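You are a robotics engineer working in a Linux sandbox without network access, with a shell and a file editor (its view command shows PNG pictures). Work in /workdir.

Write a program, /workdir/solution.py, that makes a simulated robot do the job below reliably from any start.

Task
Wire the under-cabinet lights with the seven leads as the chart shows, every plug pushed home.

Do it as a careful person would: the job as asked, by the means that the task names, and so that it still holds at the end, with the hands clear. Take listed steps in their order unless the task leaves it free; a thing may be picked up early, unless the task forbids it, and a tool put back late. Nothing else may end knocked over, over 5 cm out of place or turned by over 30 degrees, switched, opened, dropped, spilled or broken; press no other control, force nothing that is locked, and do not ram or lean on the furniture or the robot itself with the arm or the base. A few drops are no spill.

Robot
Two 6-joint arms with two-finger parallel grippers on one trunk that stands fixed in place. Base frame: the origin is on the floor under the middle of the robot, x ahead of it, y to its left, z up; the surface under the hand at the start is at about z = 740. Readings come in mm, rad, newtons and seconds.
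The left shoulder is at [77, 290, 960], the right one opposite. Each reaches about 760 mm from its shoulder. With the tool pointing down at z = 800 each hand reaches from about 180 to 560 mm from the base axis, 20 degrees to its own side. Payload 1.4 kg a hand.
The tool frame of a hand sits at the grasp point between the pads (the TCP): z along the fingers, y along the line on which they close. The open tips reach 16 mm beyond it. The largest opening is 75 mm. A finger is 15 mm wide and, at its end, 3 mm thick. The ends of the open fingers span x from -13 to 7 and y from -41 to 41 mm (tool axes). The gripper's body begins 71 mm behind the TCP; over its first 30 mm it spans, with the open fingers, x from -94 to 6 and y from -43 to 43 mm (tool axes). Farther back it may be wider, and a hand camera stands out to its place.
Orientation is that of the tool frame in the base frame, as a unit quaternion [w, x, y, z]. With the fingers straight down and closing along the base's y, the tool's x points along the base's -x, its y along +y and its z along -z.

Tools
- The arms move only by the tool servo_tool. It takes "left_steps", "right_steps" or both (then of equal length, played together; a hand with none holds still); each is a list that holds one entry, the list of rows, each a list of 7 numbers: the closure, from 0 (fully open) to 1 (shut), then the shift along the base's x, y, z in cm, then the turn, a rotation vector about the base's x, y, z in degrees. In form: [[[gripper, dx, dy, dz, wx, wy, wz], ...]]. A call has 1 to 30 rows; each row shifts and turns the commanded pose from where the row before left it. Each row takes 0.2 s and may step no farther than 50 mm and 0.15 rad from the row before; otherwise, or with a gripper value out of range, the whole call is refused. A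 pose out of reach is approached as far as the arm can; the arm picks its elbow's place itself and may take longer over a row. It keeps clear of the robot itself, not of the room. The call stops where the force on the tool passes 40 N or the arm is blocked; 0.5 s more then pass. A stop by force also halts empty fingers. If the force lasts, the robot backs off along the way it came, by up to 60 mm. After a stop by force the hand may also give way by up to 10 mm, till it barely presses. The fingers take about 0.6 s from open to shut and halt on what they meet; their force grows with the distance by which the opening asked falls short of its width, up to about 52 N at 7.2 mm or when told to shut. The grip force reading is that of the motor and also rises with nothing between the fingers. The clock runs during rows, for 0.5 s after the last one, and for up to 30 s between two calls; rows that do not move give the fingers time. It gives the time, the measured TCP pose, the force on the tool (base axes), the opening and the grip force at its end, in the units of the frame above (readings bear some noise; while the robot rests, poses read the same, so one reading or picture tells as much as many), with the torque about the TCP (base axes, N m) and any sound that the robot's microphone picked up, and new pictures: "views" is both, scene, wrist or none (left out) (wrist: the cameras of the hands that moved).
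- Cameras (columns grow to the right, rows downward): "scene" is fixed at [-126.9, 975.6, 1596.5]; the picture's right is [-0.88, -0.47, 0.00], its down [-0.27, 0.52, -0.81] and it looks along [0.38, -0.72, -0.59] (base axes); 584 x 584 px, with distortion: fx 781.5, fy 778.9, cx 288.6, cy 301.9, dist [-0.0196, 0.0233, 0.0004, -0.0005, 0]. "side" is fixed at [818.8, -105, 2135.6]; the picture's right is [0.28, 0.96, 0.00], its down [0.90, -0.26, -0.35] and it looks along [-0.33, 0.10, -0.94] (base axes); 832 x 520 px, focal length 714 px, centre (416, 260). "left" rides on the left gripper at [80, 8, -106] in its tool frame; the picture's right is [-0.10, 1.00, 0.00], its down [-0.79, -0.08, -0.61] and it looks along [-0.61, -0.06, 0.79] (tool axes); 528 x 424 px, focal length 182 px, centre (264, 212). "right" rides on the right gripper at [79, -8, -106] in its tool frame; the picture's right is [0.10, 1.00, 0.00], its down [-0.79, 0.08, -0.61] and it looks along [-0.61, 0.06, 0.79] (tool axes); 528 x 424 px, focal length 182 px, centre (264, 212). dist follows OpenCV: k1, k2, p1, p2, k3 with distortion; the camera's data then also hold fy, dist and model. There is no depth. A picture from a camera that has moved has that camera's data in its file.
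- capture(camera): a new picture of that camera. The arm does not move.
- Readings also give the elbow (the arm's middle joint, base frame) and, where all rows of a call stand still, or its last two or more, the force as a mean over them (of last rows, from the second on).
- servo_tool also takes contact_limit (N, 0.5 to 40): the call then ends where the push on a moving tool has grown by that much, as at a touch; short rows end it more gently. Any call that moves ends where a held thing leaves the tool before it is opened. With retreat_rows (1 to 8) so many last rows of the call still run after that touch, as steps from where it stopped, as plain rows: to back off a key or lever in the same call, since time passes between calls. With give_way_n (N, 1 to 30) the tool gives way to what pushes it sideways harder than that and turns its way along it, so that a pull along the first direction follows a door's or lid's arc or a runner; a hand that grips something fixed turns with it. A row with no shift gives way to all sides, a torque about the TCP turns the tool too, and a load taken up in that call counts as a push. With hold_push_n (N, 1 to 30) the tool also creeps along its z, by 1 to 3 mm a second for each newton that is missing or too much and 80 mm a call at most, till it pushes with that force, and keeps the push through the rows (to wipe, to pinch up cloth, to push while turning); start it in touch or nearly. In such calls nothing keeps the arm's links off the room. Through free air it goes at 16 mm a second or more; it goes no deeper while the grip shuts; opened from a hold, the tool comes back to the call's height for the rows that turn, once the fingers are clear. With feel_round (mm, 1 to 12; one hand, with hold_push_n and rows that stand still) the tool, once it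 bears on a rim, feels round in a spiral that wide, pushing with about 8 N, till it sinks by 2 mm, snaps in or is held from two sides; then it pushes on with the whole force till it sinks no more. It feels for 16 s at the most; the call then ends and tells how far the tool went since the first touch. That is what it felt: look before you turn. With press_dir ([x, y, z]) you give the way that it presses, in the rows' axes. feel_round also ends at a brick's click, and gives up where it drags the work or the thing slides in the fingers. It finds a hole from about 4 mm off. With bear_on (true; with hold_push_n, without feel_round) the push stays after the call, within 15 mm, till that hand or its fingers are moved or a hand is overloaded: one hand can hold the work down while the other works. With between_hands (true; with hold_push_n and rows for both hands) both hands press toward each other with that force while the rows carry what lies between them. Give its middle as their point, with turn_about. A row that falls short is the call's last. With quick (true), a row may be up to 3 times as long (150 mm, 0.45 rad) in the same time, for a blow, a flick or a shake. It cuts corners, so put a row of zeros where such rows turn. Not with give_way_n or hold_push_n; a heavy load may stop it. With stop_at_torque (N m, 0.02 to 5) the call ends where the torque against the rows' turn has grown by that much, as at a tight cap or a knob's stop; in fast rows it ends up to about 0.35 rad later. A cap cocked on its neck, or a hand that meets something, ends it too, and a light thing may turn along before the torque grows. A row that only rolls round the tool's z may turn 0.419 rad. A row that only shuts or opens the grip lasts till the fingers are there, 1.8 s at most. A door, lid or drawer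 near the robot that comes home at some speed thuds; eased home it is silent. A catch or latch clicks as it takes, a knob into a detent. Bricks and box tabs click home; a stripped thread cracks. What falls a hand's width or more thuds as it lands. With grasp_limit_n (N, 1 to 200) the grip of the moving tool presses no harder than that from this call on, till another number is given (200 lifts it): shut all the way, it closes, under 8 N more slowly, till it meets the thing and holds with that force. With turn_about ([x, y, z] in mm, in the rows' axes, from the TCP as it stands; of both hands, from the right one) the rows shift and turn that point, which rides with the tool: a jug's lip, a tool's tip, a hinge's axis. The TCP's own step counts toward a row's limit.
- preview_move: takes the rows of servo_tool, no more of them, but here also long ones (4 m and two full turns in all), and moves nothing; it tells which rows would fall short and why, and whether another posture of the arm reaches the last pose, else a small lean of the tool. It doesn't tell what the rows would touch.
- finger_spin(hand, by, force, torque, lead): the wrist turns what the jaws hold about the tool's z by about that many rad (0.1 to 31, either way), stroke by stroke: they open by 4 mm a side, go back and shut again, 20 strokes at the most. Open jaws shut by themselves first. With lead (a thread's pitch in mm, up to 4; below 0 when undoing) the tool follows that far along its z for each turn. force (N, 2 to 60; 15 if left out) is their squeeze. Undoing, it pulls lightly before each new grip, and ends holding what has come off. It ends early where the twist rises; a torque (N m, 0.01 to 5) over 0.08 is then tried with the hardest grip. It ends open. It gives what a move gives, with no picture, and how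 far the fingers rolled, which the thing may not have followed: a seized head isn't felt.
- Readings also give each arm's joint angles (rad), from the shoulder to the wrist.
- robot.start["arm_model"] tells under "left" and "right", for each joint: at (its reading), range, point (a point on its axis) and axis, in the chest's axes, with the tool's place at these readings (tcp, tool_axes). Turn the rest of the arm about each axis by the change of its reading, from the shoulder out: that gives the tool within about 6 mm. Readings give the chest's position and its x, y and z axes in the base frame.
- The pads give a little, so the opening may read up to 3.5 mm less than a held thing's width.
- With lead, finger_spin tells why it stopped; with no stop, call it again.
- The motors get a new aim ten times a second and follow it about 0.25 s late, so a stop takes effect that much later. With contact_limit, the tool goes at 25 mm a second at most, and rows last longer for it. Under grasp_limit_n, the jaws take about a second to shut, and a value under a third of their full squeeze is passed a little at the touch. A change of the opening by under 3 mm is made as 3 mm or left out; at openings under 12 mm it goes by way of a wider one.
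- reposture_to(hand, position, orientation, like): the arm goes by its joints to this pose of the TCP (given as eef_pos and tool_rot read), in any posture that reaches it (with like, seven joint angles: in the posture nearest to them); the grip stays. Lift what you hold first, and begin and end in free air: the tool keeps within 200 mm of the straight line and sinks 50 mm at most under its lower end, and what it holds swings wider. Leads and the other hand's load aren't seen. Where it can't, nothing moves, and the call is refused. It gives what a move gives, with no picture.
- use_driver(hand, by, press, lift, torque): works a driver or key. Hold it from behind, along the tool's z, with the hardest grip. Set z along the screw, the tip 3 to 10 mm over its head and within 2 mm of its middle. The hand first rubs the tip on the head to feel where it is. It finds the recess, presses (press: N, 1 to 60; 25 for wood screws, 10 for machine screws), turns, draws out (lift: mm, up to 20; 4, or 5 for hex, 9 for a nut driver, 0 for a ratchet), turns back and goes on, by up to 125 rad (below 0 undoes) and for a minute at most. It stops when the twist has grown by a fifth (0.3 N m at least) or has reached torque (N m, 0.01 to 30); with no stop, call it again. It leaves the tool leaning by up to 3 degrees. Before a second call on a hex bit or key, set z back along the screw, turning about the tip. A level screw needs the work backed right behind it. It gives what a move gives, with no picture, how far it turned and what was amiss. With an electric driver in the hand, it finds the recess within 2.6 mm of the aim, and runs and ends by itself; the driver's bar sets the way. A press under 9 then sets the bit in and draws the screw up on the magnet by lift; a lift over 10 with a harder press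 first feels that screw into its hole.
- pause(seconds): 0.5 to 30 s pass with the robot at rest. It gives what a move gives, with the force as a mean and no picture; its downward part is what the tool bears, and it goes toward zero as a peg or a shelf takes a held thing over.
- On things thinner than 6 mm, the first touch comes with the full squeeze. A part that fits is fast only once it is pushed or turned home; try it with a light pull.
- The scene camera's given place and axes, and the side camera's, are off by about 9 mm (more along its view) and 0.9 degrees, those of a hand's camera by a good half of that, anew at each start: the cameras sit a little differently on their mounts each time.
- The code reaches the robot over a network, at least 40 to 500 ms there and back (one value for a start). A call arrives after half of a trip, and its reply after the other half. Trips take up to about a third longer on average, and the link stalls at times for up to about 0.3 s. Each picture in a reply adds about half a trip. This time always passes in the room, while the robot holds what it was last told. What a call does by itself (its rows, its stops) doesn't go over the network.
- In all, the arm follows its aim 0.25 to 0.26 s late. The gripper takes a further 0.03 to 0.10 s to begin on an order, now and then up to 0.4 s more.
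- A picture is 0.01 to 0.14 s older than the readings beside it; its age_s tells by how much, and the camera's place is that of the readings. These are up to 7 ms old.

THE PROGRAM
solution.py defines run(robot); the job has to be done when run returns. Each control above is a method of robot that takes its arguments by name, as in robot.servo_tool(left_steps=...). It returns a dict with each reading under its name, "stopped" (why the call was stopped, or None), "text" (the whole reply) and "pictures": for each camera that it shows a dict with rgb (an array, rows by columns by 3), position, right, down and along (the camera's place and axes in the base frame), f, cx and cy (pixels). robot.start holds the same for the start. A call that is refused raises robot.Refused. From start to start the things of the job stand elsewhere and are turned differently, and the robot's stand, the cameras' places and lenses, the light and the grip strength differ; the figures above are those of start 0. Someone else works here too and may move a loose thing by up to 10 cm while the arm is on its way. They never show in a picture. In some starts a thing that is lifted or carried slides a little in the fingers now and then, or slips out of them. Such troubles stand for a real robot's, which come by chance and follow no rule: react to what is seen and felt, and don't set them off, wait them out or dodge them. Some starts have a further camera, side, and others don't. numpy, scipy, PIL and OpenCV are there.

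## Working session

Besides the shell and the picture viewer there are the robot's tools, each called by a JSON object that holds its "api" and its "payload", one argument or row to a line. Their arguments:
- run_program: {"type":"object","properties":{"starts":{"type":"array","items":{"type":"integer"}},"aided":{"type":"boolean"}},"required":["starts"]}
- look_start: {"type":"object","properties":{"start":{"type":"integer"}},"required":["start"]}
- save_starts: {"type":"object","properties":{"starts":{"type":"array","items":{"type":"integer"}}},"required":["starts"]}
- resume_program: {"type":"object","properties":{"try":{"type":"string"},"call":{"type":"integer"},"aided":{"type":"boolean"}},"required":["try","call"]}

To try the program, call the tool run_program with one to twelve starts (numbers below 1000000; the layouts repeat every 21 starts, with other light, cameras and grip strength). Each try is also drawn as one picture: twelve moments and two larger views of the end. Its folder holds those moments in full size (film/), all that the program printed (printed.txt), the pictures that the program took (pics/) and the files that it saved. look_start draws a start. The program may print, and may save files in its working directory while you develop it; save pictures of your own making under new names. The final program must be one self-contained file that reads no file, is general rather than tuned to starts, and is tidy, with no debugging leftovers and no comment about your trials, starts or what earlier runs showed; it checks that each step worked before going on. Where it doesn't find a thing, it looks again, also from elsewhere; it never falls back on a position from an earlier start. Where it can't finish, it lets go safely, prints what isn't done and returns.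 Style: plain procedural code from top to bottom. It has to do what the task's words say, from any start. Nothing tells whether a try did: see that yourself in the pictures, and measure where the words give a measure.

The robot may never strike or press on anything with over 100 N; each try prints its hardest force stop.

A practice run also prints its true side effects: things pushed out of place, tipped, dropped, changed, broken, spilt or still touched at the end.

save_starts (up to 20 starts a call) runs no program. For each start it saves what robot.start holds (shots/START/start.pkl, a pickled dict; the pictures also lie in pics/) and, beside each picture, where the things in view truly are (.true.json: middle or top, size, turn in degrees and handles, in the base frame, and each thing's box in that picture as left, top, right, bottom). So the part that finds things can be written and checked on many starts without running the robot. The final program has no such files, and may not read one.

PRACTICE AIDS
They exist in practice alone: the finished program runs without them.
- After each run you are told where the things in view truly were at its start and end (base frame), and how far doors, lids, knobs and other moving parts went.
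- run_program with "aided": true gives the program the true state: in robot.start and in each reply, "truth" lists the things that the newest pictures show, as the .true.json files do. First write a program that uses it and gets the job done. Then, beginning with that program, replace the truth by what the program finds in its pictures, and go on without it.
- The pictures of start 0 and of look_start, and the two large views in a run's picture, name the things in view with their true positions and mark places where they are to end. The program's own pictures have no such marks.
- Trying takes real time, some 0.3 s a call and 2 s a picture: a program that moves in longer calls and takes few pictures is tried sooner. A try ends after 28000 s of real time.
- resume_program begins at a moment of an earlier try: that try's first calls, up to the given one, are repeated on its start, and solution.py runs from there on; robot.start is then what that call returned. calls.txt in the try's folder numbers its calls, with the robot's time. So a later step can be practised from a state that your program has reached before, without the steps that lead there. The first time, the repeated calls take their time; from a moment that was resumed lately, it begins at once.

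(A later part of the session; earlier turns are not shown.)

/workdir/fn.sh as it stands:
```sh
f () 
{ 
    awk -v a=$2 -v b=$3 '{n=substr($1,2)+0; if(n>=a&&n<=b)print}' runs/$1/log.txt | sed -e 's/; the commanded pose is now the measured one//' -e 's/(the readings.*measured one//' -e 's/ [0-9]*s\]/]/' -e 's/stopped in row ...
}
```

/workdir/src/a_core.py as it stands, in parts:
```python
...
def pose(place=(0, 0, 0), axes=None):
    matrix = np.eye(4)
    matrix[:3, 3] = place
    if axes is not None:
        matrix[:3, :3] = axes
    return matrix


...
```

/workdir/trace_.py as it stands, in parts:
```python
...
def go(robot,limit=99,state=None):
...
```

```bash
cd /workdir; cat > stub.py <<'E'
import sys; sys.path.insert(0,'/workdir')
import trace_ as T
def run(robot): T.go(robot,limit=26)
E
cp stub.py solution.py
```

```text
(no output)
```

{"api": "run_program", "payload": {
  "starts": [21,22,23,25],
  "aided": true
}}

```text
start 21: the program ran to its end; ended at 1057 s after 545 calls; force stops 0; side effects: none; picture: runs/023_start21/film.png
truly, at the start (base frame, mm): white lead middle [345.0, 400.0, 743.0]; white plug middle [448.0, 386.0, 747.0], turned -115.0 degrees; white plug middle [423.0, 331.0, 747.0], turned -115.0 degrees; white lead middle [290.0, 206.0, 743.0]; white plug middle [383.0, 259.0, 747.0], turned -77.0 degrees; white plug middle [396.0, 200.0, 747.0], turned -77.0 degrees; blue lead middle [327.0, 79.0, 745.0]; blue plug middle [416.0, 145.0, 747.0], turned -68.0 degrees; blue plug middle [437.0, 90.0, 748.0], turned -70.0 degrees; white lead middle [340.0, 64.0, 766.0]; white plug middle [437.0, 22.0, 747.0], turned -15.0 degrees; white plug middle [363.0, -28.0, 750.0], turned -76.0 degrees; white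 lead middle [313.0, -108.0, 743.0]; white plug middle [418.0, -124.0, 747.0], turned -116.0 degrees; white plug middle [392.0, -178.0, 747.0], turned -115.0 degrees; black lead middle [285.0, -267.0, 743.0]
truly, at the end (base frame, mm): white lead middle [403.0, 362.0, 761.0]; white plug middle [497.0, 430.0, 782.0], turned -90.0 degrees; white plug middle [497.0, 293.0, 782.0], turned -90.0 degrees; white lead middle [411.0, 225.0, 763.0]; white plug middle [497.0, 333.0, 782.0], turned -89.0 degrees; white plug middle [496.0, 115.0, 782.0], turned -91.0 degrees; blue lead middle [399.0, -36.0, 760.0]; blue plug middle [499.0, 35.0, 782.0], turned -90.0 degrees; blue plug middle [499.0, -92.0, 782.0], turned -90.0 degrees; white lead middle [421.0, -89.0, 772.0]; white plug middle [497.0, -5.0, 782.0], turned 91.0 degrees; white plug middle [496.0, -176.0, 782.0], turned 89.0 degrees; white lead middle [397.0, -244.0, 763.0]; white plug middle [496.0, -216.0, 783.0], turned -90.0 degrees; white plug middle [496.0, -273.0, 782.0], turned -90.0 degrees; black lead middle [432.0, 174.0, 776.0]
taken 14 scenes 20 real 1395

start 22: the program ran to its end; ended at 1481 s after 658 calls; force stops 1, the hardest at 46 N; side effects: uc white1 lead is still touched; picture: runs/023_start22/film.png
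truly, at the start (base frame, mm): white lead middle [305.0, 324.0, 743.0]; white plug middle [407.0, 348.0, 747.0], turned -93.0 degrees; white plug middle [403.0, 288.0, 747.0], turned -93.0 degrees; white lead middle [282.0, 95.0, 743.0]; white plug middle [375.0, 146.0, 747.0], turned -78.0 degrees; white plug middle [387.0, 87.0, 747.0], turned -78.0 degrees; blue lead middle [405.0, 94.0, 745.0]; blue plug middle [515.0, 110.0, 747.0], turned -101.0 degrees; blue plug middle [504.0, 50.0, 747.0], turned -101.0 degrees; white lead middle [391.0, 9.0, 743.0]; white plug middle [494.0, -8.0, 747.0], turned -116.0 degrees; white plug middle [468.0, -62.0, 747.0], turned -116.0 degrees; white lead middle [397.0, -192.0, 743.0]; white plug middle [500.0, -171.0, 747.0], turned -95.0 degrees; white plug middle [495.0, -230.0, 747.0], turned -95.0 degrees; black lead middle [275.0, -215.0, 742.0]
truly, at the end (base frame, mm): white lead middle [452.0, 311.0, 760.0]; white plug middle [546.0, 380.0, 781.0], turned -89.0 degrees; white plug middle [545.0, 243.0, 781.0], turned -90.0 degrees; white lead middle [477.0, 139.0, 777.0]; white plug middle [546.0, 281.0, 782.0], turned -85.0 degrees; white plug middle [546.0, 65.0, 781.0], turned -90.0 degrees; blue lead middle [475.0, -104.0, 767.0]; blue plug middle [549.0, -15.0, 782.0], turned -90.0 degrees; blue plug middle [549.0, -142.0, 782.0], turned -89.0 degrees; white lead middle [456.0, -141.0, 761.0]; white plug middle [546.0, -55.0, 782.0], turned -89.0 degrees; white plug middle [547.0, -226.0, 782.0], turned -90.0 degrees; white lead middle [444.0, -288.0, 776.0]; white plug middle [546.0, -265.0, 782.0], turned -93.0 degrees; white plug middle [546.0, -323.0, 782.0], turned -91.0 degrees; black lead middle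 [447.0, 205.0, 744.0]
taken 12 scenes 26 real 1770

start 23: the program ran to its end; ended at 1233 s after 653 calls; force stops 0; side effects: none; picture: runs/023_start23/film.png
truly, at the start (base frame, mm): white lead middle [393.0, 239.0, 743.0]; white plug middle [494.0, 264.0, 747.0], turned -93.0 degrees; white plug middle [491.0, 204.0, 747.0], turned -93.0 degrees; white lead middle [404.0, 53.0, 743.0]; white plug middle [495.0, 109.0, 747.0], turned -77.0 degrees; white plug middle [510.0, 51.0, 747.0], turned -76.0 degrees; blue lead middle [360.0, -31.0, 743.0]; blue plug middle [470.0, -30.0, 747.0], turned -102.0 degrees; blue plug middle [458.0, -62.0, 747.0], turned -94.0 degrees; white lead middle [396.0, -151.0, 743.0]; white plug middle [500.0, -148.0, 747.0], turned -105.0 degrees; white plug middle [485.0, -206.0, 747.0], turned -105.0 degrees; white lead middle [307.0, -175.0, 744.0]; white plug middle [416.0, -169.0, 747.0], turned -100.0 degrees; white plug middle [396.0, -223.0, 747.0], turned -101.0 degrees; black lead middle [323.0, -410.0, 743.0]
truly, at the end (base frame, mm): white lead middle [453.0, 211.0, 761.0]; white plug middle [547.0, 280.0, 782.0], turned -89.0 degrees; white plug middle [547.0, 143.0, 782.0], turned -90.0 degrees; white lead middle [461.0, 74.0, 763.0]; white plug middle [547.0, 183.0, 782.0], turned -89.0 degrees; white plug middle [546.0, -34.0, 782.0], turned -92.0 degrees; blue lead middle [448.0, -179.0, 761.0]; blue plug middle [549.0, -115.0, 782.0], turned -90.0 degrees; blue plug middle [549.0, -242.0, 782.0], turned -90.0 degrees; white lead middle [456.0, -236.0, 764.0]; white plug middle [546.0, -155.0, 782.0], turned -91.0 degrees; white plug middle [546.0, -326.0, 782.0], turned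 -90.0 degrees; white lead middle [448.0, -393.0, 761.0]; white plug middle [547.0, -366.0, 782.0], turned -90.0 degrees; white plug middle [547.0, -423.0, 782.0], turned -90.0 degrees; black lead middle [448.0, -5.0, 762.0]
taken 14 scenes 24 real 1602

start 25: the program ran to its end; ended at 953 s after 501 calls; force stops 1, the hardest at 49 N; side effects: none; picture: runs/023_start25/film.png
truly, at the start (base frame, mm): white lead middle [258.0, 333.0, 743.0]; white plug middle [361.0, 352.0, 747.0], turned -96.0 degrees; white plug middle [354.0, 292.0, 747.0], turned -96.0 degrees; white lead middle [355.0, 242.0, 743.0]; white plug middle [463.0, 235.0, 747.0], turned -114.0 degrees; white plug middle [439.0, 180.0, 747.0], turned -113.0 degrees; blue lead middle [279.0, 31.0, 743.0]; blue plug middle [374.0, 86.0, 747.0], turned -76.0 degrees; blue plug middle [388.0, 28.0, 747.0], turned -76.0 degrees; white lead middle [341.0, -77.0, 743.0]; white plug middle [437.0, -42.0, 747.0], turned -83.0 degrees; white plug middle [444.0, -102.0, 747.0], turned -83.0 degrees; white lead middle [251.0, -173.0, 743.0]; white plug middle [342.0, -122.0, 747.0], turned -77.0 degrees; white plug middle [357.0, -179.0, 747.0], turned -81.0 degrees; black lead middle [315.0, -179.0, 746.0]
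truly, at the end (base frame, mm): white lead middle [403.0, 311.0, 761.0]; white plug middle [497.0, 380.0, 782.0], turned -90.0 degrees; white plug middle [497.0, 243.0, 782.0], turned -90.0 degrees; white lead middle [410.0, 172.0, 765.0]; white plug middle [496.0, 283.0, 782.0], turned -89.0 degrees; white plug middle [497.0, 65.0, 782.0], turned -91.0 degrees; blue lead middle [428.0, -102.0, 768.0]; blue plug middle [499.0, -15.0, 782.0], turned -89.0 degrees; blue plug middle [498.0, -142.0, 782.0], turned -90.0 degrees; white lead middle [406.0, -138.0, 762.0]; white plug middle [497.0, -55.0, 782.0], turned -89.0 degrees; white plug middle [497.0, -226.0, 782.0], turned -90.0 degrees; white lead middle [402.0, -308.0, 766.0]; white plug middle [496.0, -266.0, 783.0], turned -89.0 degrees; white plug middle [496.0, -323.0, 783.0], turned 110.0 degrees; black lead middle [305.0, -319.0, 749.0]
taken 12 scenes 26 real 1295
```

```bash
cd /workdir; cat > lg.sh <<'E'
#!/bin/bash
# compact job-level log
grep -v 'fit share\|press\|settled\|crept\|heard: snap$\|SCENE\|blocked\|closed' runs/$1/log.txt | sed -e "s/{'tilt': \([0-9]*\).0, 'flip': \([0-9]*\).0, 'shift': \([-0-9]*\).0, 'height': \([0-9.]*\), 'gap': \([0-9]*\).0, 'room': \([-0-9.]*\), 'worth': [-0-9.]*}/t\1 f\2 s\3 h\4 g\5 r\6/" -e 's/; the commanded pose.*//' -e 's/ s[0-9.]* t[0-9.]*)/)/' -e 's/ [0-9]*s\]/]/' -e 's/ \[[-0-9., ]*\] ang.*//' -e 's/t35 f0 s-5 h3.0 g27 r4.0//' -e 's/ gap 13.[0-9]//' -e 's/, 7.0\] ypr \[\([-0-9]*\).*/ \1d]/' -e 's/plug_in .* ok/OK/' -e 's/take \(.\)[a-z]*/\1/' -e 's/ b[0-9.]*//' -e 's/landing/land/' | cut -c1-${2:-110} | tr '\n' ' ' | sed -e 's/\[[0-9]*\]   */; /g' -e 's/\[\([0-9]*\)\] JOB/\n\1/g' -e 's/  */ /g'; echo
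E
./lg.sh 023_start21; ./lg.sh 023_start22
```

```text
; ! taken 
14 white (-62,331,7 -24d) -> 1 IN ; l ; lagging [[-26.6, -7.0, -16.0]] ; OK 
39 white (-83,275,7 -34d) -> 2 OUT ; l ; lagging [[-30.0, 0.1, -16.7]] ; OK ; ! taken 
65 white (-202,-379,7 37d) -> 4 OUT ; r ; lagging [[-28.4, 0.7, -18.0]] ; OK ; ! taken ; ! taken 
95 white (-132,-456,7 -55d) -> 5 IN ; r ; lagging [[-26.8, 4.3, -17.9]] ; OK 
121 white (-113,146,7 13d) -> hub A ; l ; lagging [[-25.7, 7.0, -15.2]] ; OK ; ! taken ; ! taken 
151 white (-97,223,7 49d) -> 2 IN ; l ; lagging [[-29.9, -2.4, -16.8]] ; OK ; ! taken 
179 white (-117,-234,7 -25d) -> 4 IN ; r ; lagging [[-27.8, -2.5, -17.8]] ; OK 
203 white (-85,-187,6 40d) -> 3 OUT ; r ; lagging [[-25.8, -5.7, -17.3]] ; OK ; ! taken 
230 white (-66,-25,7 -19d) -> hub B ; r ; lagging [[-19.5, -6.9, -13.1]] ; REGRIP ; lagging [[-24.6, -7.6, -13.0]] ; OK ; ! taken 
264 white (-114,-129,8 -97d) -> 3 IN ; l t35 f0 s-2 h3.0 g27 r4.0 ; lay [-110.0, -211.0 0d] 
282 white (-111,-168,8 -75d) -> 3 IN ; l t35 f0 s-2 h3.0 g27 r4.0 ; lay [-110.0, -211.0 0d] 
300 white (-105,-170,9 -67d) -> 3 IN ; r ; MISSED ; MISSED ; MISSED ; lagging [[-23.0, -5.5, -18.1]] ; REGRIP ; lagging [[-22.1, -5.4, -19.4]] ; OK ; ! taken 
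359lue (-62,10,6 63d) -> touch switch b0.0 ; r ; lagging [[-21.7, -7.8, -14.9]] ; REGRIP ; lagging [[-22.7, -7.3, -14.4]] ; OK 
394lue (-117,20,6 59d) -> hub SWITCH b0.0 ; l ; lagging [[-23.1, 7.5, -12.8]] ; REGRIP ; lagging [[-24.6, 7.3, -13.6]] ; OK ; ! taken 
432lack (-123,-287,7 3d) -> hub DC b1.7 lift ; r t35 f0 s-5 h3.0 g21 r1.6 ; land [-140.0, 65.0 45d] ; ! taken ; lagging [[-21.0, -5.1, -12.8]] ; OK ; ! taken ; nowaylack (-108,82,6 94d) -> driver DC b4.0 ; nowaylack (-108,82,6 94d) -> driver DC b4.0 
482 draw_out hub DC True 
489lack (-137,65,6 80d) -> driver DC b0.0 ; l t20 f0 s-2 h3.0 g27 r4.0 ; lay [-85.0, 145.5 0d] ; ! taken 
508lack (-84,142,8 29d) -> driver DC b0.0 ; l ; lagging [[-25.2, 4.2, -17.7]] ; REGRIP ; lagging [[-29.2, 4.8, -16.7]] ; OK 

12 white (-156,283,8 -4d) -> 2 OUT ; l ; lagging [[-25.9, 2.0, -16.9]] ; REGRIP ; lagging [[-30.6, 2.5, -15.1]] ; OK 
50 white (-139,345,7 60d) -> 1 IN ; l ; lagging [[-29.1, -5.2, -15.5]] ; OK 
75 white (-189,-383,7 7d) -> 4 OUT ; r ; lagging [[-24.1, 2.5, -16.9]] ; REGRIP ; lagging [[-29.4, 2.6, -14.9]] ; OK 
112 white (-164,-462,6 -73d) -> 5 IN ; r ; MISSED ; MISSED ; MISSED ; MISSED ; MISSED ; lagging [[-23.6, 4.0, -18.0]] ; REGRIP ; plug_in 5 IN FAILED ; lay [-110.0, -421.9 0d] 
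187 white (-88,-430,7 -29d) -> 5 IN ; r ; MISSED ; MISSED ; MISSED ; MISSED ; MISSED ; lagging [[-27.6, 3.7, -16.7]] ; OK 
247 white (-64,-235,7 -5d) -> 4 IN ; r ; MISSED ; lagging [[-29.4, 0.8, -15.9]] ; OK 
278 white (-54,-180,7 24d) -> 3 OUT ; r ; lagging [[-28.7, -2.2, -16.3]] ; OK 
305 white (-66,-13,7 -26d) -> hub B ; r ; MISSED ; lagging [[-24.9, -5.8, -13.8]] ; OK 
339 white (-42,-90,7 14d) -> 3 IN ; r t40 f0 s-7 h3.0 g27 r0.7 ; lagging [[-27.0, -4.0, -17.9]] ; OK 
364lue (-47,105,6 -10d) -> hub SWITCH b0.4 ; l ; lagging [[-22.4, 2.5, -12.1]] ; REGRIP ; lagging [[-27.4, 2.5, -13.6]] ; OK 
401lue (-79,26,6 66d) -> touch switch b0.0 ; r ; lagging [[-27.9, -5.9, -15.3]] ; OK 
427 white (-184,141,7 12d) -> 2 IN lift ; l ; land [-115.0, 203.0 -45d] ; lagging [[-29.0, -2.8, -16.6]] ; OK 
453 white (-102,201,7 -35d) -> hub A ; l ; lagging [[-22.9, 3.0, -15.1]] ; REGRIP ; lagging [[-27.9, 3.7, -13.6]] ; OK ; ! taken 
504lack (-130,-281,7 27d) -> hub DC b4.0 lift ; lagging [[-11.3, -2.2, -28.1]] ; lagging [[-21.1, -5.0, -28.7]] ; r t35 f0 s-7 h3.0 g21 r2.5 gap 21.1 FAILED 
520lack (-125,-278,7 32d) -> hub DC b9.5 lift ; lagging [[-10.3, -3.6, -29.5]] ; lagging [[-14.8, -6.3, -27.2]] ; r t35 f0 s-7 h3.0 g21 r1.5 gap 21.1 FAILED 
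535lack (-148,-288,7 -6d) -> hub DC b1.0 lift ; r t35 f0 s-5 h6.5 g21 r3.0 ; land [-140.0, 65.0 45d] ; ! stopped in row 14 (right hand): the force on the tool passed its limit at 46 N (the readings are fro ; LIFT FAILED ; lay [-147.8, -287.7, 6.9] ypr [-6.4, 0.8, -2.1] 
554lack (-202,-295,8 -148d) -> driver DC b1.6 lift ; r t0 f180 s6 h6.5 g21 r3.0 ; lay [-135.0, 64.6 -25d] ; lagging [[16.8, 7.0, -43.6], [-13.4, -71.8, 22.1]] ; lagging [[100.2, -56.2, -46.6], [71.7, -154.5, 31.3]] ; lagging [[122.2, -73.4, -56.1], [81.5, -245.9, 21.5]] ; lagging [[25.5, -148.8, -75.9], [-30.7, -263.4, 2.6]] ; lagging [[79.2, -227.6, -96.6], [59.1, -394.5, 17.5]] ; lagging [[94.6, -318.3, -101.0], [92.8, -394.2, 30.9]] ; lagging [[103.3, -588.0, -178.3], [-29.8, -580.1, 5.4]] 
574lack (-142,66,8 -31d) -> driver DC b0.6 lift ; lagging [[112.2, -550.4, -262.8], [-36.6, -395.3, 59.6]] ; l gap 27.0 FAILED ; lagging [[199.9, -317.2, -240.6], [65.1, -132.6, 40.5]] ; lagging [[211.3, -388.7, -239.5], [64.8, -159.0, 27.0]] ; lagging [[81.2, -474.5, -255.8], [-42.4, -250.4, 6.5]] ; lagging [[197.8, -522.7, -239.2], [72.4, -321.6, 27.4]] ; lagging [[209.0, -602.5, -240.6], [106.9, -436.4, 28.2]] ; lagging [[112.9, -689.0, -251.0], [-25.1, -442.5, 7.4]] ; lagging [[142.2, -685.4, -225.7], [64.9, -541.7, 25.0]] 
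588lack (-184,-42,7 -136d) -> driver DC b0.9 lift ; lagging [[72.7, -595.4, -204.3], [-50.9, -520.8, 74.9]] ; l gap 27.0 FAILED ; lagging [[189.0, -169.9, -143.2], [75.0, -120.2, 40.7]] ; lagging [[114.9, -261.3, -177.5], [-15.2, -184.3, 9.1]] ; lagging [[237.2, -306.7, -159.8], [105.8, -253.0, 30.3]] ; lagging [[246.3, -404.0, -160.0], [103.3, -313.5, 27.8]] ; lagging [[123.0, -460.6, -178.2], [-14.6, -396.9, 5.2]] ; lagging [[203.0, -521.9, -159.3], [86.7, -501.7, 25.7]] ; lagging [[184.2, -561.4, -159.4], [86.8, -599.8, 27.2]] 
602lack (-142,67,7 -31d) -> driver DC b5.6 lift ; lagging [[148.8, -537.0, -237.0], [-37.3, -452.3, 66.6]] ; l gap 27.0 FAILED ; lagging [[105.9, -202.5, -180.9], [2.5, -69.1, 9.5]] ; lagging [[221.5, -262.0, -163.1], [116.4, -142.8, 42.6]] ; lagging [[247.5, -323.7, -162.8], [146.7, -224.9, 41.7]] ; lagging [[120.5, -400.8, -180.9], [10.9, -268.5, 7.9]] ; lagging [[221.2, -482.5, -164.2], [110.0, -374.6, 26.7]] ; lagging [[226.7, -544.8, -150.0], [164.3, -495.2, 41.7]] ; lagging [[149.6, -635.7, -163.1], [12.4, -496.6, 9.1]] 
616lack (-184,-42,5 -136d) -> driver DC b5.9 lift ; lagging [[118.4, -661.9, -195.5], [-11.1, -434.7, 70.6]] ; l gap 27.0 FAILED ; lagging [[267.7, -369.3, -156.7], [114.4, -156.0, 58.9]] ; lagging [[272.6, -486.9, -182.3], [49.8, -64.4, 31.1]] ; lagging [[203.9, -621.7, -235.9], [-0.0, -126.2, 31.2]] ; lagging [[265.1, -605.0, -185.5], [115.4, -243.9, 49.4]] ; lagging [[328.7, -786.0, -227.0], [185.3, -414.0, 55.6]] ; lagging [[137.6, -545.6, -147.0], [47.6, -494.4, 44.6]] ; lagging [[226.9, -653.8, -144.1], [163.7, -544.9, 73.1]] ; nowaylack (-142,65,7 -31d) -> driver DC b10.6 lift ; nowaylack (-183,-43,6 -134d) -> driver DC b10.9 lift ; nowaylack (-183,-43,6 -134d) -> hub DC b11.0 lift ; nowaylack (-142,65,7 -31d) -> hub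 DC b11.3 lift ; lagging [[314.1, -370.6, -160.8], [172.1, -139.2, 72.0]] ; lagging [[219.9, -491.9, -216.5], [60.5, -142.7, 46.5]] ; lagging [[380.5, -660.2, -246.8], [203.2, -265.7, 66.9]] ; lagging [[300.4, -530.4, -160.4], [180.2, -279.7, 62.7]] ; lagging [[288.1, -792.5, -255.2], [129.4, -493.9, 49.3]] ; lagging [[215.8, -465.6, -126.8], [98.0, -215.4, 58.0]] ; lagging [[215.4, -468.8, -126.0], [98.0, -215.7, 59.1]] ; nowaylack (-142,65,7 -32d) -> driver DC b10.6 lift ; nowaylack (-183,-43,8 -134d) -> driver DC b10.9 lift ; nowaylack (-183,-43,8 -134d) -> hub DC b11.0 lift ; nowaylack (-142,65,7 -32d) -> hub DC b11.3 lift ; lagging [[244.0, -563.1, -241.8], [18.0, -305.0, 121.0]] 
643 draw_out (-142,65,7 -32d) True ; lagging [[277.5, -449.1, -253.2], [57.6, -14.0, 88.5]] ; lagging [[403.7, -510.3, -235.3], [74.2, -103.7, 108.1]] ; lagging [[412.9, -587.8, -234.5], [67.8, -200.5, 95.2]] ; lagging [[272.8, -578.1, -226.7], [-36.8, -288.2, 75.4]] ; lagging [[347.2, -639.6, -209.5], [54.6, -462.9, 94.3]] ; lagging [[354.2, -697.3, -221.2], [111.0, -622.8, 108.3]] ; lagging [[215.8, -591.9, -173.3], [-60.9, -562.9, 49.0]] ; lagging [[-60.5, -562.4, 49.4]] ; ! taken ; doubtful view right (6, 67) 
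```

```bash
cd /workdir; . fn.sh; f 023_start22 495 560 170 | grep -v 'lagging \[\[[-0-9., ]*\], \[' | cut -c1-230; sed -n '500,556p' runs/023_start22/calls.txt | cut -c1-150 | head -8
```

```text
[495] SCENE 15 bla?  blu hub SWITCH-touch switch c448 m999
[504]   !  taken
[504] SCENE 16 bla?  blu hub SWITCH-touch switch c628 m999
[504] JOB black (-130,-281,7 27d s0.63 t0.57) -> hub DC b4.0 lift
[505]     fit share 0.44 moved [-0.3, -2.2, -0.0, -1.3, -0.3, 1.1] [-130.1, -283.1, 6.9] ypr [27.9, -0.3, -1.3] 
[510]   lagging [[-11.3, -2.2, -28.1]]
[510]     settled 10.5 [2.3, -0.1, 10.3]
[511]   lagging [[-21.1, -5.0, -28.7]]
[511]     closed right [-123.9, -283.5, 13.9] ypr [-151.8, -37.9, 179.6] gap 0.0
[513]   take right {'tilt': 35.0, 'flip': 0.0, 'shift': -7.0, 'height': 3.0, 'gap': 21.0, 'room': 2.5, 'worth': 0.8} gap 21.1 FAILED
[520] SCENE 17 bla?  blu hub SWITCH-touch switch c520 m999
[520] JOB black (-125,-278,7 32d s0.67 t0.74) -> hub DC b9.5 lift
[521]     fit share 0.38 moved [-0.3, -2.2, -0.1, -0.3, -0.0, -2.8] [-125.8, -280.2, 6.6] ypr [29.6, -0.1, -1.1] 
[525]   lagging [[-10.3, -3.6, -29.5]]
[525]     settled 10.7 [2.1, 0.8, 10.5]
[526]   lagging [[-14.8, -6.3, -27.2]]
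[526]     closed right [-125.0, -280.5, 10.9] ypr [-151.1, -37.0, 179.5] gap 0.0
[528]   take right {'tilt': 35.0, 'flip': 0.0, 'shift': -7.0, 'height': 3.0, 'gap': 21.0, 'room': 1.5, 'worth': -0.2} gap 21.1 FAILED
[535] SCENE 18  
[535] JOB black (-148,-288,7 -6d s1.14 t0.43) -> hub DC b1.0 lift
[536]     fit share 0.79 moved [-0.4, -0.2, -0.5, -0.3, 0.2, -0.4] [-148.1, -288.0, 6.5] ypr [-6.8, 0.7, -2.4] 
[540]     settled 1.1 [-0.9, 0.3, 0.4]
[541]     closed right [-153.1, -287.2, 6.5] ypr [173.0, -35.1, 179.8]
[541]   take right {'tilt': 35.0, 'flip': 0.0, 'shift': -5.0, 'height': 6.5, 'gap': 21.0, 'room': 3.0, 'worth': 0.5} [-4.1, -0.0, 2.8] ang 34.4
[541]   landing [-140.0, 65.0, 7.0] ypr [45.0, -0.0, 0.0]
[542]   ! r 14 (right hand): the force on the tool passed its limit at 46 N (the readings are from after the stop)
[543]   LIFT FAILED
[543]   lay [-147.8, -287.7, 6.9] ypr [-6.4, 0.8, -2.1]
[554] SCENE 19  blu hub SWITCH-touch switch c237 m999 | bla (-202,-295,8 -148d s1.35 t0.56)-(-21,-304,7 -44d s0.67 t0.15) c101 m999
[554] JOB black (-202,-295,8 -148d s1.35 t0.56) -> driver DC b1.6 lift
[555]     fit share 0.86 moved [0.8, -0.2, -0.2, -0.0, 0.0, 0.3] [-201.4, -295.6, 7.5] ypr [-147.3, 1.1, -1.3] 
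[559]     settled 0.8 [0.6, -0.4, 0.3]
[560]     closed right [-206.2, -299.0, 7.2] ypr [-147.1, 0.2, 180.0]
[560]   take right {'tilt': 0.0, 'flip': 180.0, 'shift': 6.0, 'height': 6.5, 'gap': 21.0, 'room': 3.0, 'worth': -2.7} [-5.9, 0.0, -0.4] ang -179.1
[560]   lay [-135.0, 64.6, 7.0] ypr [-25.0, -0.0, 0.0]
500 1122.0 s servo_tool
501 1124.6 s servo_tool
502 1127.8 s servo_tool
503 1129.3 s servo_tool
504 1129.8 s capture
505 1136.8 s servo_tool
506 1138.4 s servo_tool
507 1139.6 s servo_tool
```

View /workdir/runs/023_start22/film.png

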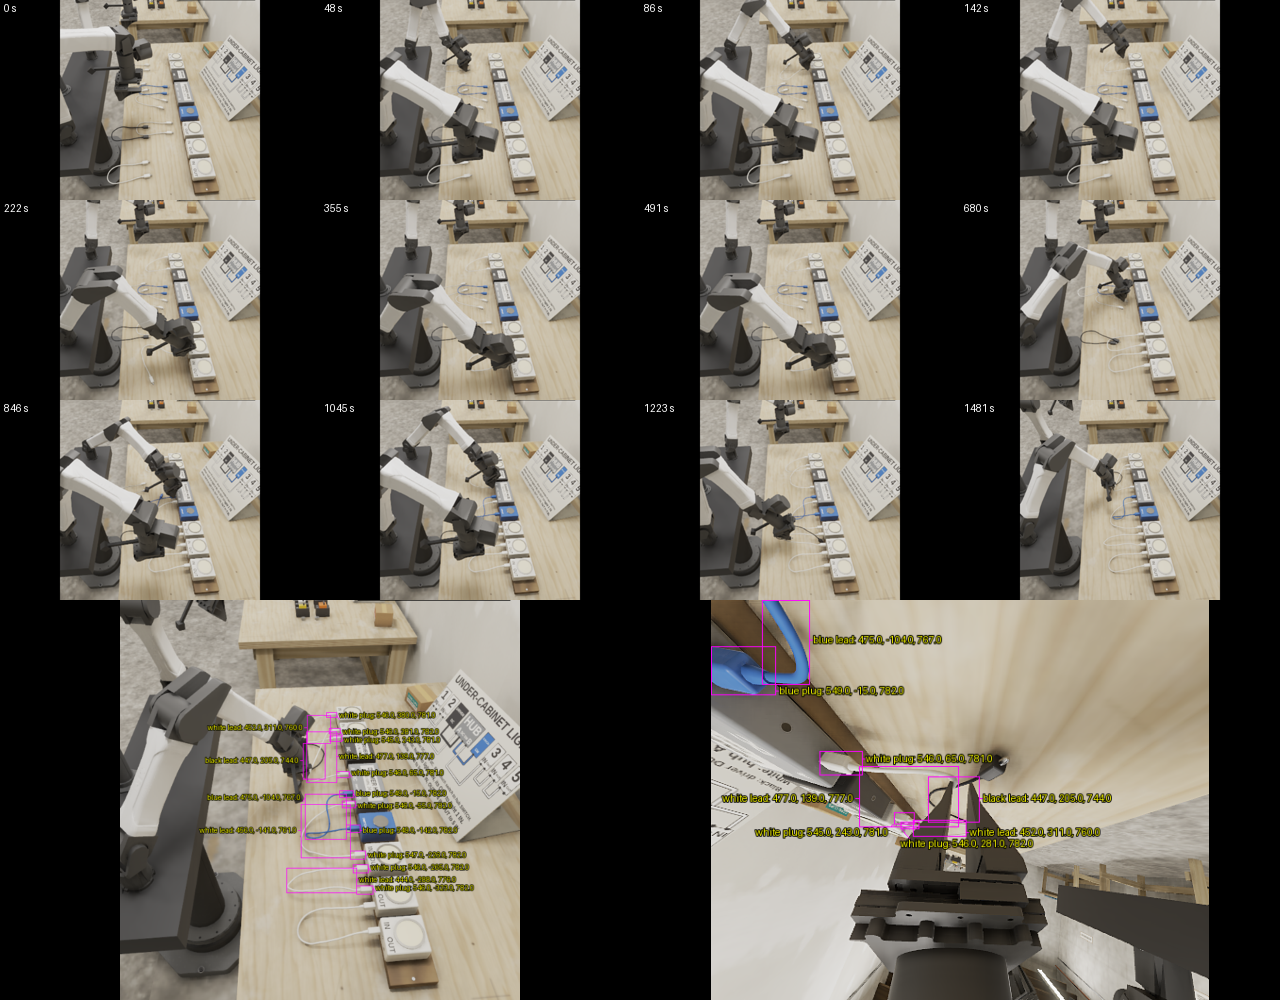

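```bash
cd /workdir; ls runs/023_start22/state5*.pkl; cat > solution.py <<'E'
import sys; sys.path.insert(0,'/workdir')
import trace_ as T
from trace_ import *
def run(robot):
    class R:
        start=robot.start; Refused=robot.Refused; n=0
        def __getattr__(s,k):
            f=getattr(robot,k)
            def g(**a):
                r=f(**a); R.n+=1
                if R.n>=13:
                    print(R.n,k,len(a.get('right_steps',[[]])[0]),r['stopped'],r['right_eef_pos'],r['right_joint angles'],r['right_contact_force'],r['right_finger_gap'])
                    if R.n in (17,18,19): print('   ',[l for l in r['text'].split('\n') if ':' not in l[:22] or len(l)>110])
                if R.n>19: raise T.Stop
                return r
            return g
    T.go(R(),3,'/workdir/runs/023_start22/state547.pkl')
E
```

```text
runs/023_start22/state5.pkl
runs/023_start22/state513.pkl
runs/023_start22/state528.pkl
runs/023_start22/state547.pkl
runs/023_start22/state564.pkl
runs/023_start22/state576.pkl
runs/023_start22/state590.pkl
```

```bash
cd /workdir; . fn.sh; f 023_start22 112 160 150 | grep -v lagging | head -30; f 023_start22 12 36 150 | grep -v lagging
```

```text
[112] SCENE 4  whi (-164,-462,6 -73d s1.35 t0.59)-4 OUT c18 m149
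[112] JOB white (-164,-462,6 -73d s1.35 t0.59) -> 5 IN b0.0
[113]     fit share 0.89 moved [-0.7, 1.2, 0.3, -0.2, -0.0, 0.3] [-164.6, -460.6, 6.6] ypr [-72.9, -0.3, 0.6] 
[116]     settled 0.9 [-0.9, 0.0, -0.4]
[117]     closed right [-166.9, -455.8, 2.3] ypr [107.3, -35.1, -179.9]
[117]   take right {'tilt': 35.0, 'flip': 0.0, 'shift': -5.0, 'height': 3.0, 'gap': 27.0, 'room': 4.0, 'worth': 4.0} [-6.8, 0.0, -0.5] ang 35.4
[118]     fit share 0.70 moved [0.4, 0.0, 0.0, -0.0, 1.9, 0.0] [-78.6, -425.3, 73.9] ypr [0.2, -24.6, -0.3] 
[123]     crept pin [0.2, 1.0, -4.1] ypr [-0.1, -1.4, 0.2] F [-1.8, 0.0, -0.4] 
[124]     press 11.5 -2.5 pin [-10.1, 2.3, -10.6] ypr [0.0, -2.1, 0.4] F [1.1, -0.3, -0.4]
[124]   MISSED
[126]     fit share 0.42 moved [0.0, 0.0, -0.5, -0.1, 3.0, 0.1] [-78.8, -423.3, 73.5] ypr [0.6, -25.6, -0.0] 
[131]     crept pin [0.3, -0.0, -5.8] ypr [0.1, -1.5, 0.2] F [-0.9, -1.2, 0.3] 
[132]     press 11.5 -2.5 pin [-8.2, 1.2, -11.4] ypr [-0.1, -2.1, 0.4] F [1.1, -1.2, -1.4]
[132]   MISSED
[134]     fit share 0.23 moved [-0.3, 0.1, -0.3, -0.0, 0.5, -0.0] [-78.3, -425.1, 71.9] ypr [0.4, -22.9, 0.2] 
[139]     crept pin [-1.5, -0.2, -6.1] ypr [-0.5, -1.8, 0.0] F [-0.6, -0.3, -0.4] 
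[139]   MISSED
[141]     fit share 0.64 moved [-1.3, 0.1, -0.9, 0.0, -2.9, -0.1] [-79.1, -423.2, 72.6] ypr [0.3, -19.5, 0.2] 
[146]     crept pin [-1.0, 2.8, -2.7] ypr [-0.1, -1.4, 0.4] F [-1.7, 0.0, -0.3] 
[146]   MISSED
[148]     fit share 0.54 moved [0.8, 0.2, 0.5, -0.1, 3.1, -0.0] [-76.3, -423.3, 74.2] ypr [0.6, -25.7, 0.1] 
[153]     crept pin [-0.3, -0.9, -5.1] ypr [0.1, -1.3, 0.5] F [-2.3, -0.5, 0.6] 
[153]   MISSED
[155]     fit share 0.33 moved [0.3, 0.0, 0.2, -0.0, 1.2, 0.0] [-77.4, -424.1, 73.5] ypr [0.7, -23.7, 0.3] 
[160]     crept pin [1.6, -0.5, -2.6] ypr [-0.2, -1.0, -0.0] F [-3.2, -0.2, 1.6] 
[12] SCENE 1  
[12] JOB white (-156,283,8 -4d s1.29 t0.55) -> 2 OUT b0.0
[13]     fit share 0.80 moved [-0.5, 0.5, -0.2, -1.0, -0.1, -0.6] [-156.3, 283.8, 7.3] ypr [-4.4, -1.5, 0.4] truth [-154.6, 281.0, 7.0] (-3.0, 90)
[18]     settled 0.8 [-0.7, -0.3, -0.4]
[19]     closed left [-161.2, 284.9, 3.4] ypr [175.7, -35.2, -179.9]
[19]   take left {'tilt': 35.0, 'flip': 0.0, 'shift': -5.0, 'height': 3.0, 'gap': 27.0, 'room': 4.0, 'worth': 4.0} [-6.3, -0.0, -0.4] ang 36.7
[20]     fit share 0.67 moved [0.2, 0.1, 0.2, -0.0, -0.4, -0.1] [-85.5, 240.2, 69.8] ypr [-0.2, -24.4, -0.1] truth [-83.6, 238.0, 69.0] (0.0, 67)
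[25]     crept pin [0.4, 1.0, 0.2] ypr [0.4, -1.2, 0.3] F [-5.1, 0.7, 1.9] 
[26]     press 11.5 -2.5 pin [1.6, -1.3, -0.1] ypr [-0.3, -0.1, 0.2] F [0.4, 0.9, -0.2]
[27]     press 16.0 0.0 pin [3.8, -0.2, 0.7] ypr [-0.2, -0.7, 0.1] F [1.3, -0.6, -1.5]
[28]     press 20.0 0.0 pin [4.0, -1.4, 0.9] ypr [-0.1, -0.9, 0.3] F [1.1, -0.3, -0.9]
[29]     press -2 -4 pin [3.1, -0.8, -0.1] ypr [-0.2, -1.2, 0.2] F [1.9, -1.1, 3.7]
[30]     press 0 0 pin [4.0, -0.4, 0.5] ypr [-0.2, -1.0, 0.2] F [-2.6, -0.2, -0.4]
[34]     settled 2.3 [-0.9, -0.4, -2.1]
[35]   REGRIP
[36]     press 16.0 0.0 pin [4.2, -0.5, -0.7] ypr [-0.0, -0.4, -0.1] F [-0.3, 0.3, 0.0]
```

```bash
cd /workdir; cat > ps.py <<'E'
"""push statistics: per attempt, the pin's path and where it snapped"""
import sys,re
for run in sys.argv[1:]:
    out=''
    for l in open(f'/workdir/runs/{run}/log.txt'):
        m=re.search(r'JOB (\w+).*-> (.*?) b\d',l)
        if m: out+=f"\n{l[1:].split()[0]} {m[1][:3]} {m[2]}:"
        m=re.search(r'take (\w).*gap [\d.]+ \[([-\d.]+), [-\d.]+, ([-\d.]+)\] ang (.*)',l)
        if m: out+=f' {m[1]} h{m[2]},{m[3]}'
        m=re.search(r'crept pin \[(.*?)\]',l)
        if m: out+=f" ({m[1].replace(' ','')})"
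        m=re.search(r'press ([\d.]+) [-\d.]+ pin \[([-\d.]+)',l)
        if m and float(m[1])>0: out+=f' {float(m[1]):.0f}>{m[2]}'
        if 'snap' in l: out+=' *'
        for k,v in (('MISSED','X'),('REGRIP','RG'),('FAILED','FAIL'),('LOOSE','LOOSE'),('HELD BACK','HB'),('passed its limit','STOP')):
            if k in l: out+=' '+v
    print(run,out)
E
python ps.py 023_start21 023_start22 023_start23 023_start25
```

```text
023_start21 
14 whi 1 IN: l h-5.7,-0.3 (0.2,0.2,0.6) 12>1.9 16>5.2 * 20>7.3
39 whi 2 OUT: l h-6.2,-0.9 (1.0,0.2,0.4) 12>3.9 * 16>8.7
65 whi 4 OUT: r h-6.0,-0.4 (0.6,-0.2,1.8) 12>2.6 * 16>7.6
95 whi 5 IN: r h-6.7,-1.1 (0.7,-1.0,1.2) 12>2.7 * 16>7.2
121 whi hub A: l h-6.4,-1.0 (-0.1,-0.4,1.2) 12>1.5 * 16>7.5
151 whi 2 IN: l h-7.3,-0.3 (0.9,-1.0,0.3) 12>3.0 16>5.6 * 20>8.9
179 whi 4 IN: r h-6.1,-0.9 (0.6,0.7,0.7) 12>3.2 * 16>7.9
203 whi 3 OUT: r h-5.1,-0.5 (0.1,0.3,-0.1) 12>1.9 16>5.8 * 20>7.7
230 whi hub B: r h-5.9,-0.7 (0.3,-0.1,0.6) 12>0.7 16>4.3 20>4.2 RG 16>5.4 20>5.4 * 24>8.0
264 whi 3 IN: l h-4.1,-3.0
282 whi 3 IN: l h-4.4,-3.0
300 whi 3 IN: r h-5.9,-0.3 (3.1,0.2,0.7) 12>-11.9 X (2.6,1.2,0.4) 12>-9.5 X (0.0,-0.5,-3.9) 12>-10.6 X (3.9,1.0,0.4) 12>3.2 16>6.4 20>8.6 RG * 16>6.2
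359 blu touch switch: r h-6.9,-0.8 (1.0,-0.2,0.5) 12>4.0 16>7.4 20>9.9 RG 16>8.0 * 20>10.1
394 blu hub SWITCH: l h-6.8,0.1 (2.8,-1.1,-0.4) 12>5.9 16>10.8 20>11.8 RG 16>10.2 * 20>12.9
432 bla hub DC: r h-6.5,-0.7 (-0.3,-0.3,1.2) 12>2.5 * 16>6.9
489 bla driver DC: l h-3.4,-2.9
508 bla driver DC: l h-5.4,-0.1 (1.8,-0.5,1.0) 12>3.4 16>5.1 20>6.2 RG 16>4.6 20>4.6 24>6.8 * 27>8.6
023_start22 
12 whi 2 OUT: l h-6.3,-0.4 (0.4,1.0,0.2) 12>1.6 16>3.8 20>4.0 RG 16>4.2 20>4.8 24>4.8 * 27>7.2
50 whi 1 IN: l h-5.3,-0.7 (1.6,0.6,0.4) 12>2.7 * 16>8.2
75 whi 4 OUT: r h-7.1,-0.5 (-0.5,0.0,-0.1) 12>0.9 16>3.5 20>3.7 RG 16>5.4 20>5.0 24>6.4 * 27>8.8
112 whi 5 IN: r h-6.8,-0.5 (0.2,1.0,-4.1) 12>-10.1 X (0.3,-0.0,-5.8) 12>-8.2 X (-1.5,-0.2,-6.1) X (-1.0,2.8,-2.7) X (-0.3,-0.9,-5.1) X (1.6,-0.5,-2.6) 12>3.0 16>4.7 20>5.3 RG 16>6.6 20>6.9 24>7.1 27>6.6 FAIL
187 whi 5 IN: r h-7.0,-1.2 (-0.9,-0.8,-4.9) X (-1.5,0.2,-4.8) X (-0.7,-0.1,-3.8) X (-0.0,-0.4,-2.4) X (-0.7,-0.6,-2.0) X (-0.1,-0.3,-2.1) 12>2.9 * 16>7.8
247 whi 4 IN: r h-7.2,-0.7 (-0.6,-0.9,-3.4) X (0.5,-1.4,-0.3) 12>3.1 * 16>8.4
278 whi 3 OUT: r h-5.6,-1.0 (0.2,-1.2,0.1) 12>2.9 * 16>7.4
305 whi hub B: r h-7.6,-0.7 (-0.4,0.1,-2.3) X (-0.1,0.2,0.2) 12>2.4 * 16>8.0
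339 whi 3 IN: r h-6.8,1.4 (-0.4,-0.4,0.8) 12>1.0 * 16>7.0
364 blu hub SWITCH: l h-5.9,-0.3 (2.1,0.6,0.3) 12>5.6 16>10.1 20>10.2 RG 16>10.8 20>11.0 24>13.2 * 27>14.5
401 blu touch switch: r h-6.2,-0.7 (2.1,-0.6,0.4) 12>5.2 * 16>12.6
427 whi 2 IN: l h-5.8,0.1 (-0.4,0.8,0.2) 12>2.8 * 16>7.6
453 whi hub A: l h-7.4,-0.5 (-0.6,0.3,1.2) 12>1.8 16>4.1 20>4.1 RG 16>6.0 20>6.1 * 24>10.2
504 bla hub DC: FAIL
520 bla hub DC: FAIL
535 bla hub DC: r h-4.1,2.8 STOP FAIL
554 bla driver DC: r h-5.9,-0.4
574 bla driver DC: FAIL
588 bla driver DC: FAIL
602 bla driver DC: FAIL
616 bla driver DC: FAIL
023_start23 
20 whi 4 OUT: r h-6.3,0.0 (1.5,0.7,-0.5) 12>-15.6 X (1.6,-0.3,-3.5) 12>-14.5 X (1.5,1.4,0.8) 12>-15.1 X (1.5,3.9,-3.0) 12>-16.2 X (1.4,-2.9,-1.4) 12>-14.7 X (1.7,1.2,-3.5) 12>-14.0 X FAIL
106 whi 4 OUT: r h-6.2,-0.4 (-0.3,-0.0,3.7) 12>0.5 * 16>6.2
130 whi 5 IN: r h-6.8,-1.9 (-1.2,1.4,-1.9) X (-0.5,-0.1,2.5) 12>-0.2 16>2.6 20>3.3 RG 16>3.7 20>4.7 * 24>7.0
172 whi 2 OUT: l h-6.8,-0.1 (0.4,-0.3,1.0) 12>2.1 * 16>8.1
197 whi 1 IN: l h-5.5,-1.4 (0.9,0.2,0.3) 12>2.3 16>5.5 * 20>9.3
224 whi hub A: r h-7.7,-0.9 (-0.5,-0.1,2.9) 12>0.4 16>3.6 * 20>7.1
252 whi 2 IN: l h-6.9,-1.7 (0.6,-0.3,0.8) 12>1.3 * 16>7.9
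280 whi 3 IN: r h-7.6,-1.1 (-0.3,0.5,0.9) 12>2.4 * 16>6.9
306 whi hub B: r h-6.8,-1.1 (-0.7,-0.7,0.9) 12>0.2 16>3.0 20>3.1 RG 16>3.7 20>4.1 24>4.4 * 27>7.9
344 whi 4 IN: r h-7.1,-0.7 (-0.4,-0.0,1.4) 12>1.8 * 16>7.4
370 whi 3 OUT: r h-6.4,-1.0 (0.2,0.2,1.0) 12>2.3 16>5.0 * 20>8.8
397 blu touch switch: r h-7.0,-0.7 (1.5,-0.5,-0.1) 12>6.3 16>8.9 20>11.2 RG * 16>10.3
437 blu hub SWITCH: r h-6.2,-1.2 (2.3,-0.7,0.0) 12>6.4 * 16>13.4
567 bla driver DC: r h-5.6,-0.6 (0.9,1.2,0.0) 12>2.3 16>5.3 20>5.6 RG 16>4.8 20>4.7 24>5.2 27>5.2 (2.1,1.6,1.2) 12>-0.1 16>5.6 20>6.0 RG 16>10.8 * 20>13.9
627 bla hub DC: r h-6.1,-1.0 (1.4,-0.2,0.1) * 12>7.5
023_start25 
12 whi 4 OUT: r h-5.7,-0.8 (0.7,-1.0,0.0) 12>0.4 16>4.4 20>4.9 RG 16>4.4 20>4.4 * 24>7.4
47 whi 5 IN: r h-5.5,0.4 (0.0,-0.7,0.5) 12>1.6 * 16>7.3
71 whi 2 OUT: l h-4.7,2.2 (1.0,-0.3,1.3) 12>3.4 * 16>8.2
95 whi 1 IN: l h-7.4,-0.9 (1.3,0.5,0.1) 12>3.6 * 16>11.2
119 whi 3 OUT: r h-3.7,1.7 (-1.1,-1.0,1.9) 12>1.4 * 16>6.8
144 whi 4 IN: r h-6.8,-0.8 (-0.6,0.3,0.9) 12>1.5 16>3.2 20>3.7 RG 16>5.8 20>5.8 * 24>9.9
179 whi hub A: l h-6.2,-1.1 (0.1,-0.6,1.9) 12>1.2 * 16>6.8
207 whi 2 IN: l h-7.1,-1.3 (0.6,-0.1,1.5) 12>2.1 16>4.2 * 20>7.5
234 whi 3 IN: r h-7.2,-1.1 (-0.4,0.3,1.0) 12>2.1 16>3.4 * 20>7.6
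261 whi hub B: r h-6.2,-1.5 (-0.7,-0.1,1.0) 12>1.3 * 16>7.3
287 blu hub SWITCH: r h-6.1,-0.9 (1.5,-0.4,0.4) 12>4.3 * 16>12.1
311 blu touch switch: r h-5.9,-0.7 (1.2,-0.8,0.2) 12>4.8 * 16>10.9
335 bla hub DC: r h-4.4,-2.8 FAIL
378 bla hub DC: FAIL
442 bla hub DC: r h-2.9,-1.7 STOP FAIL
```

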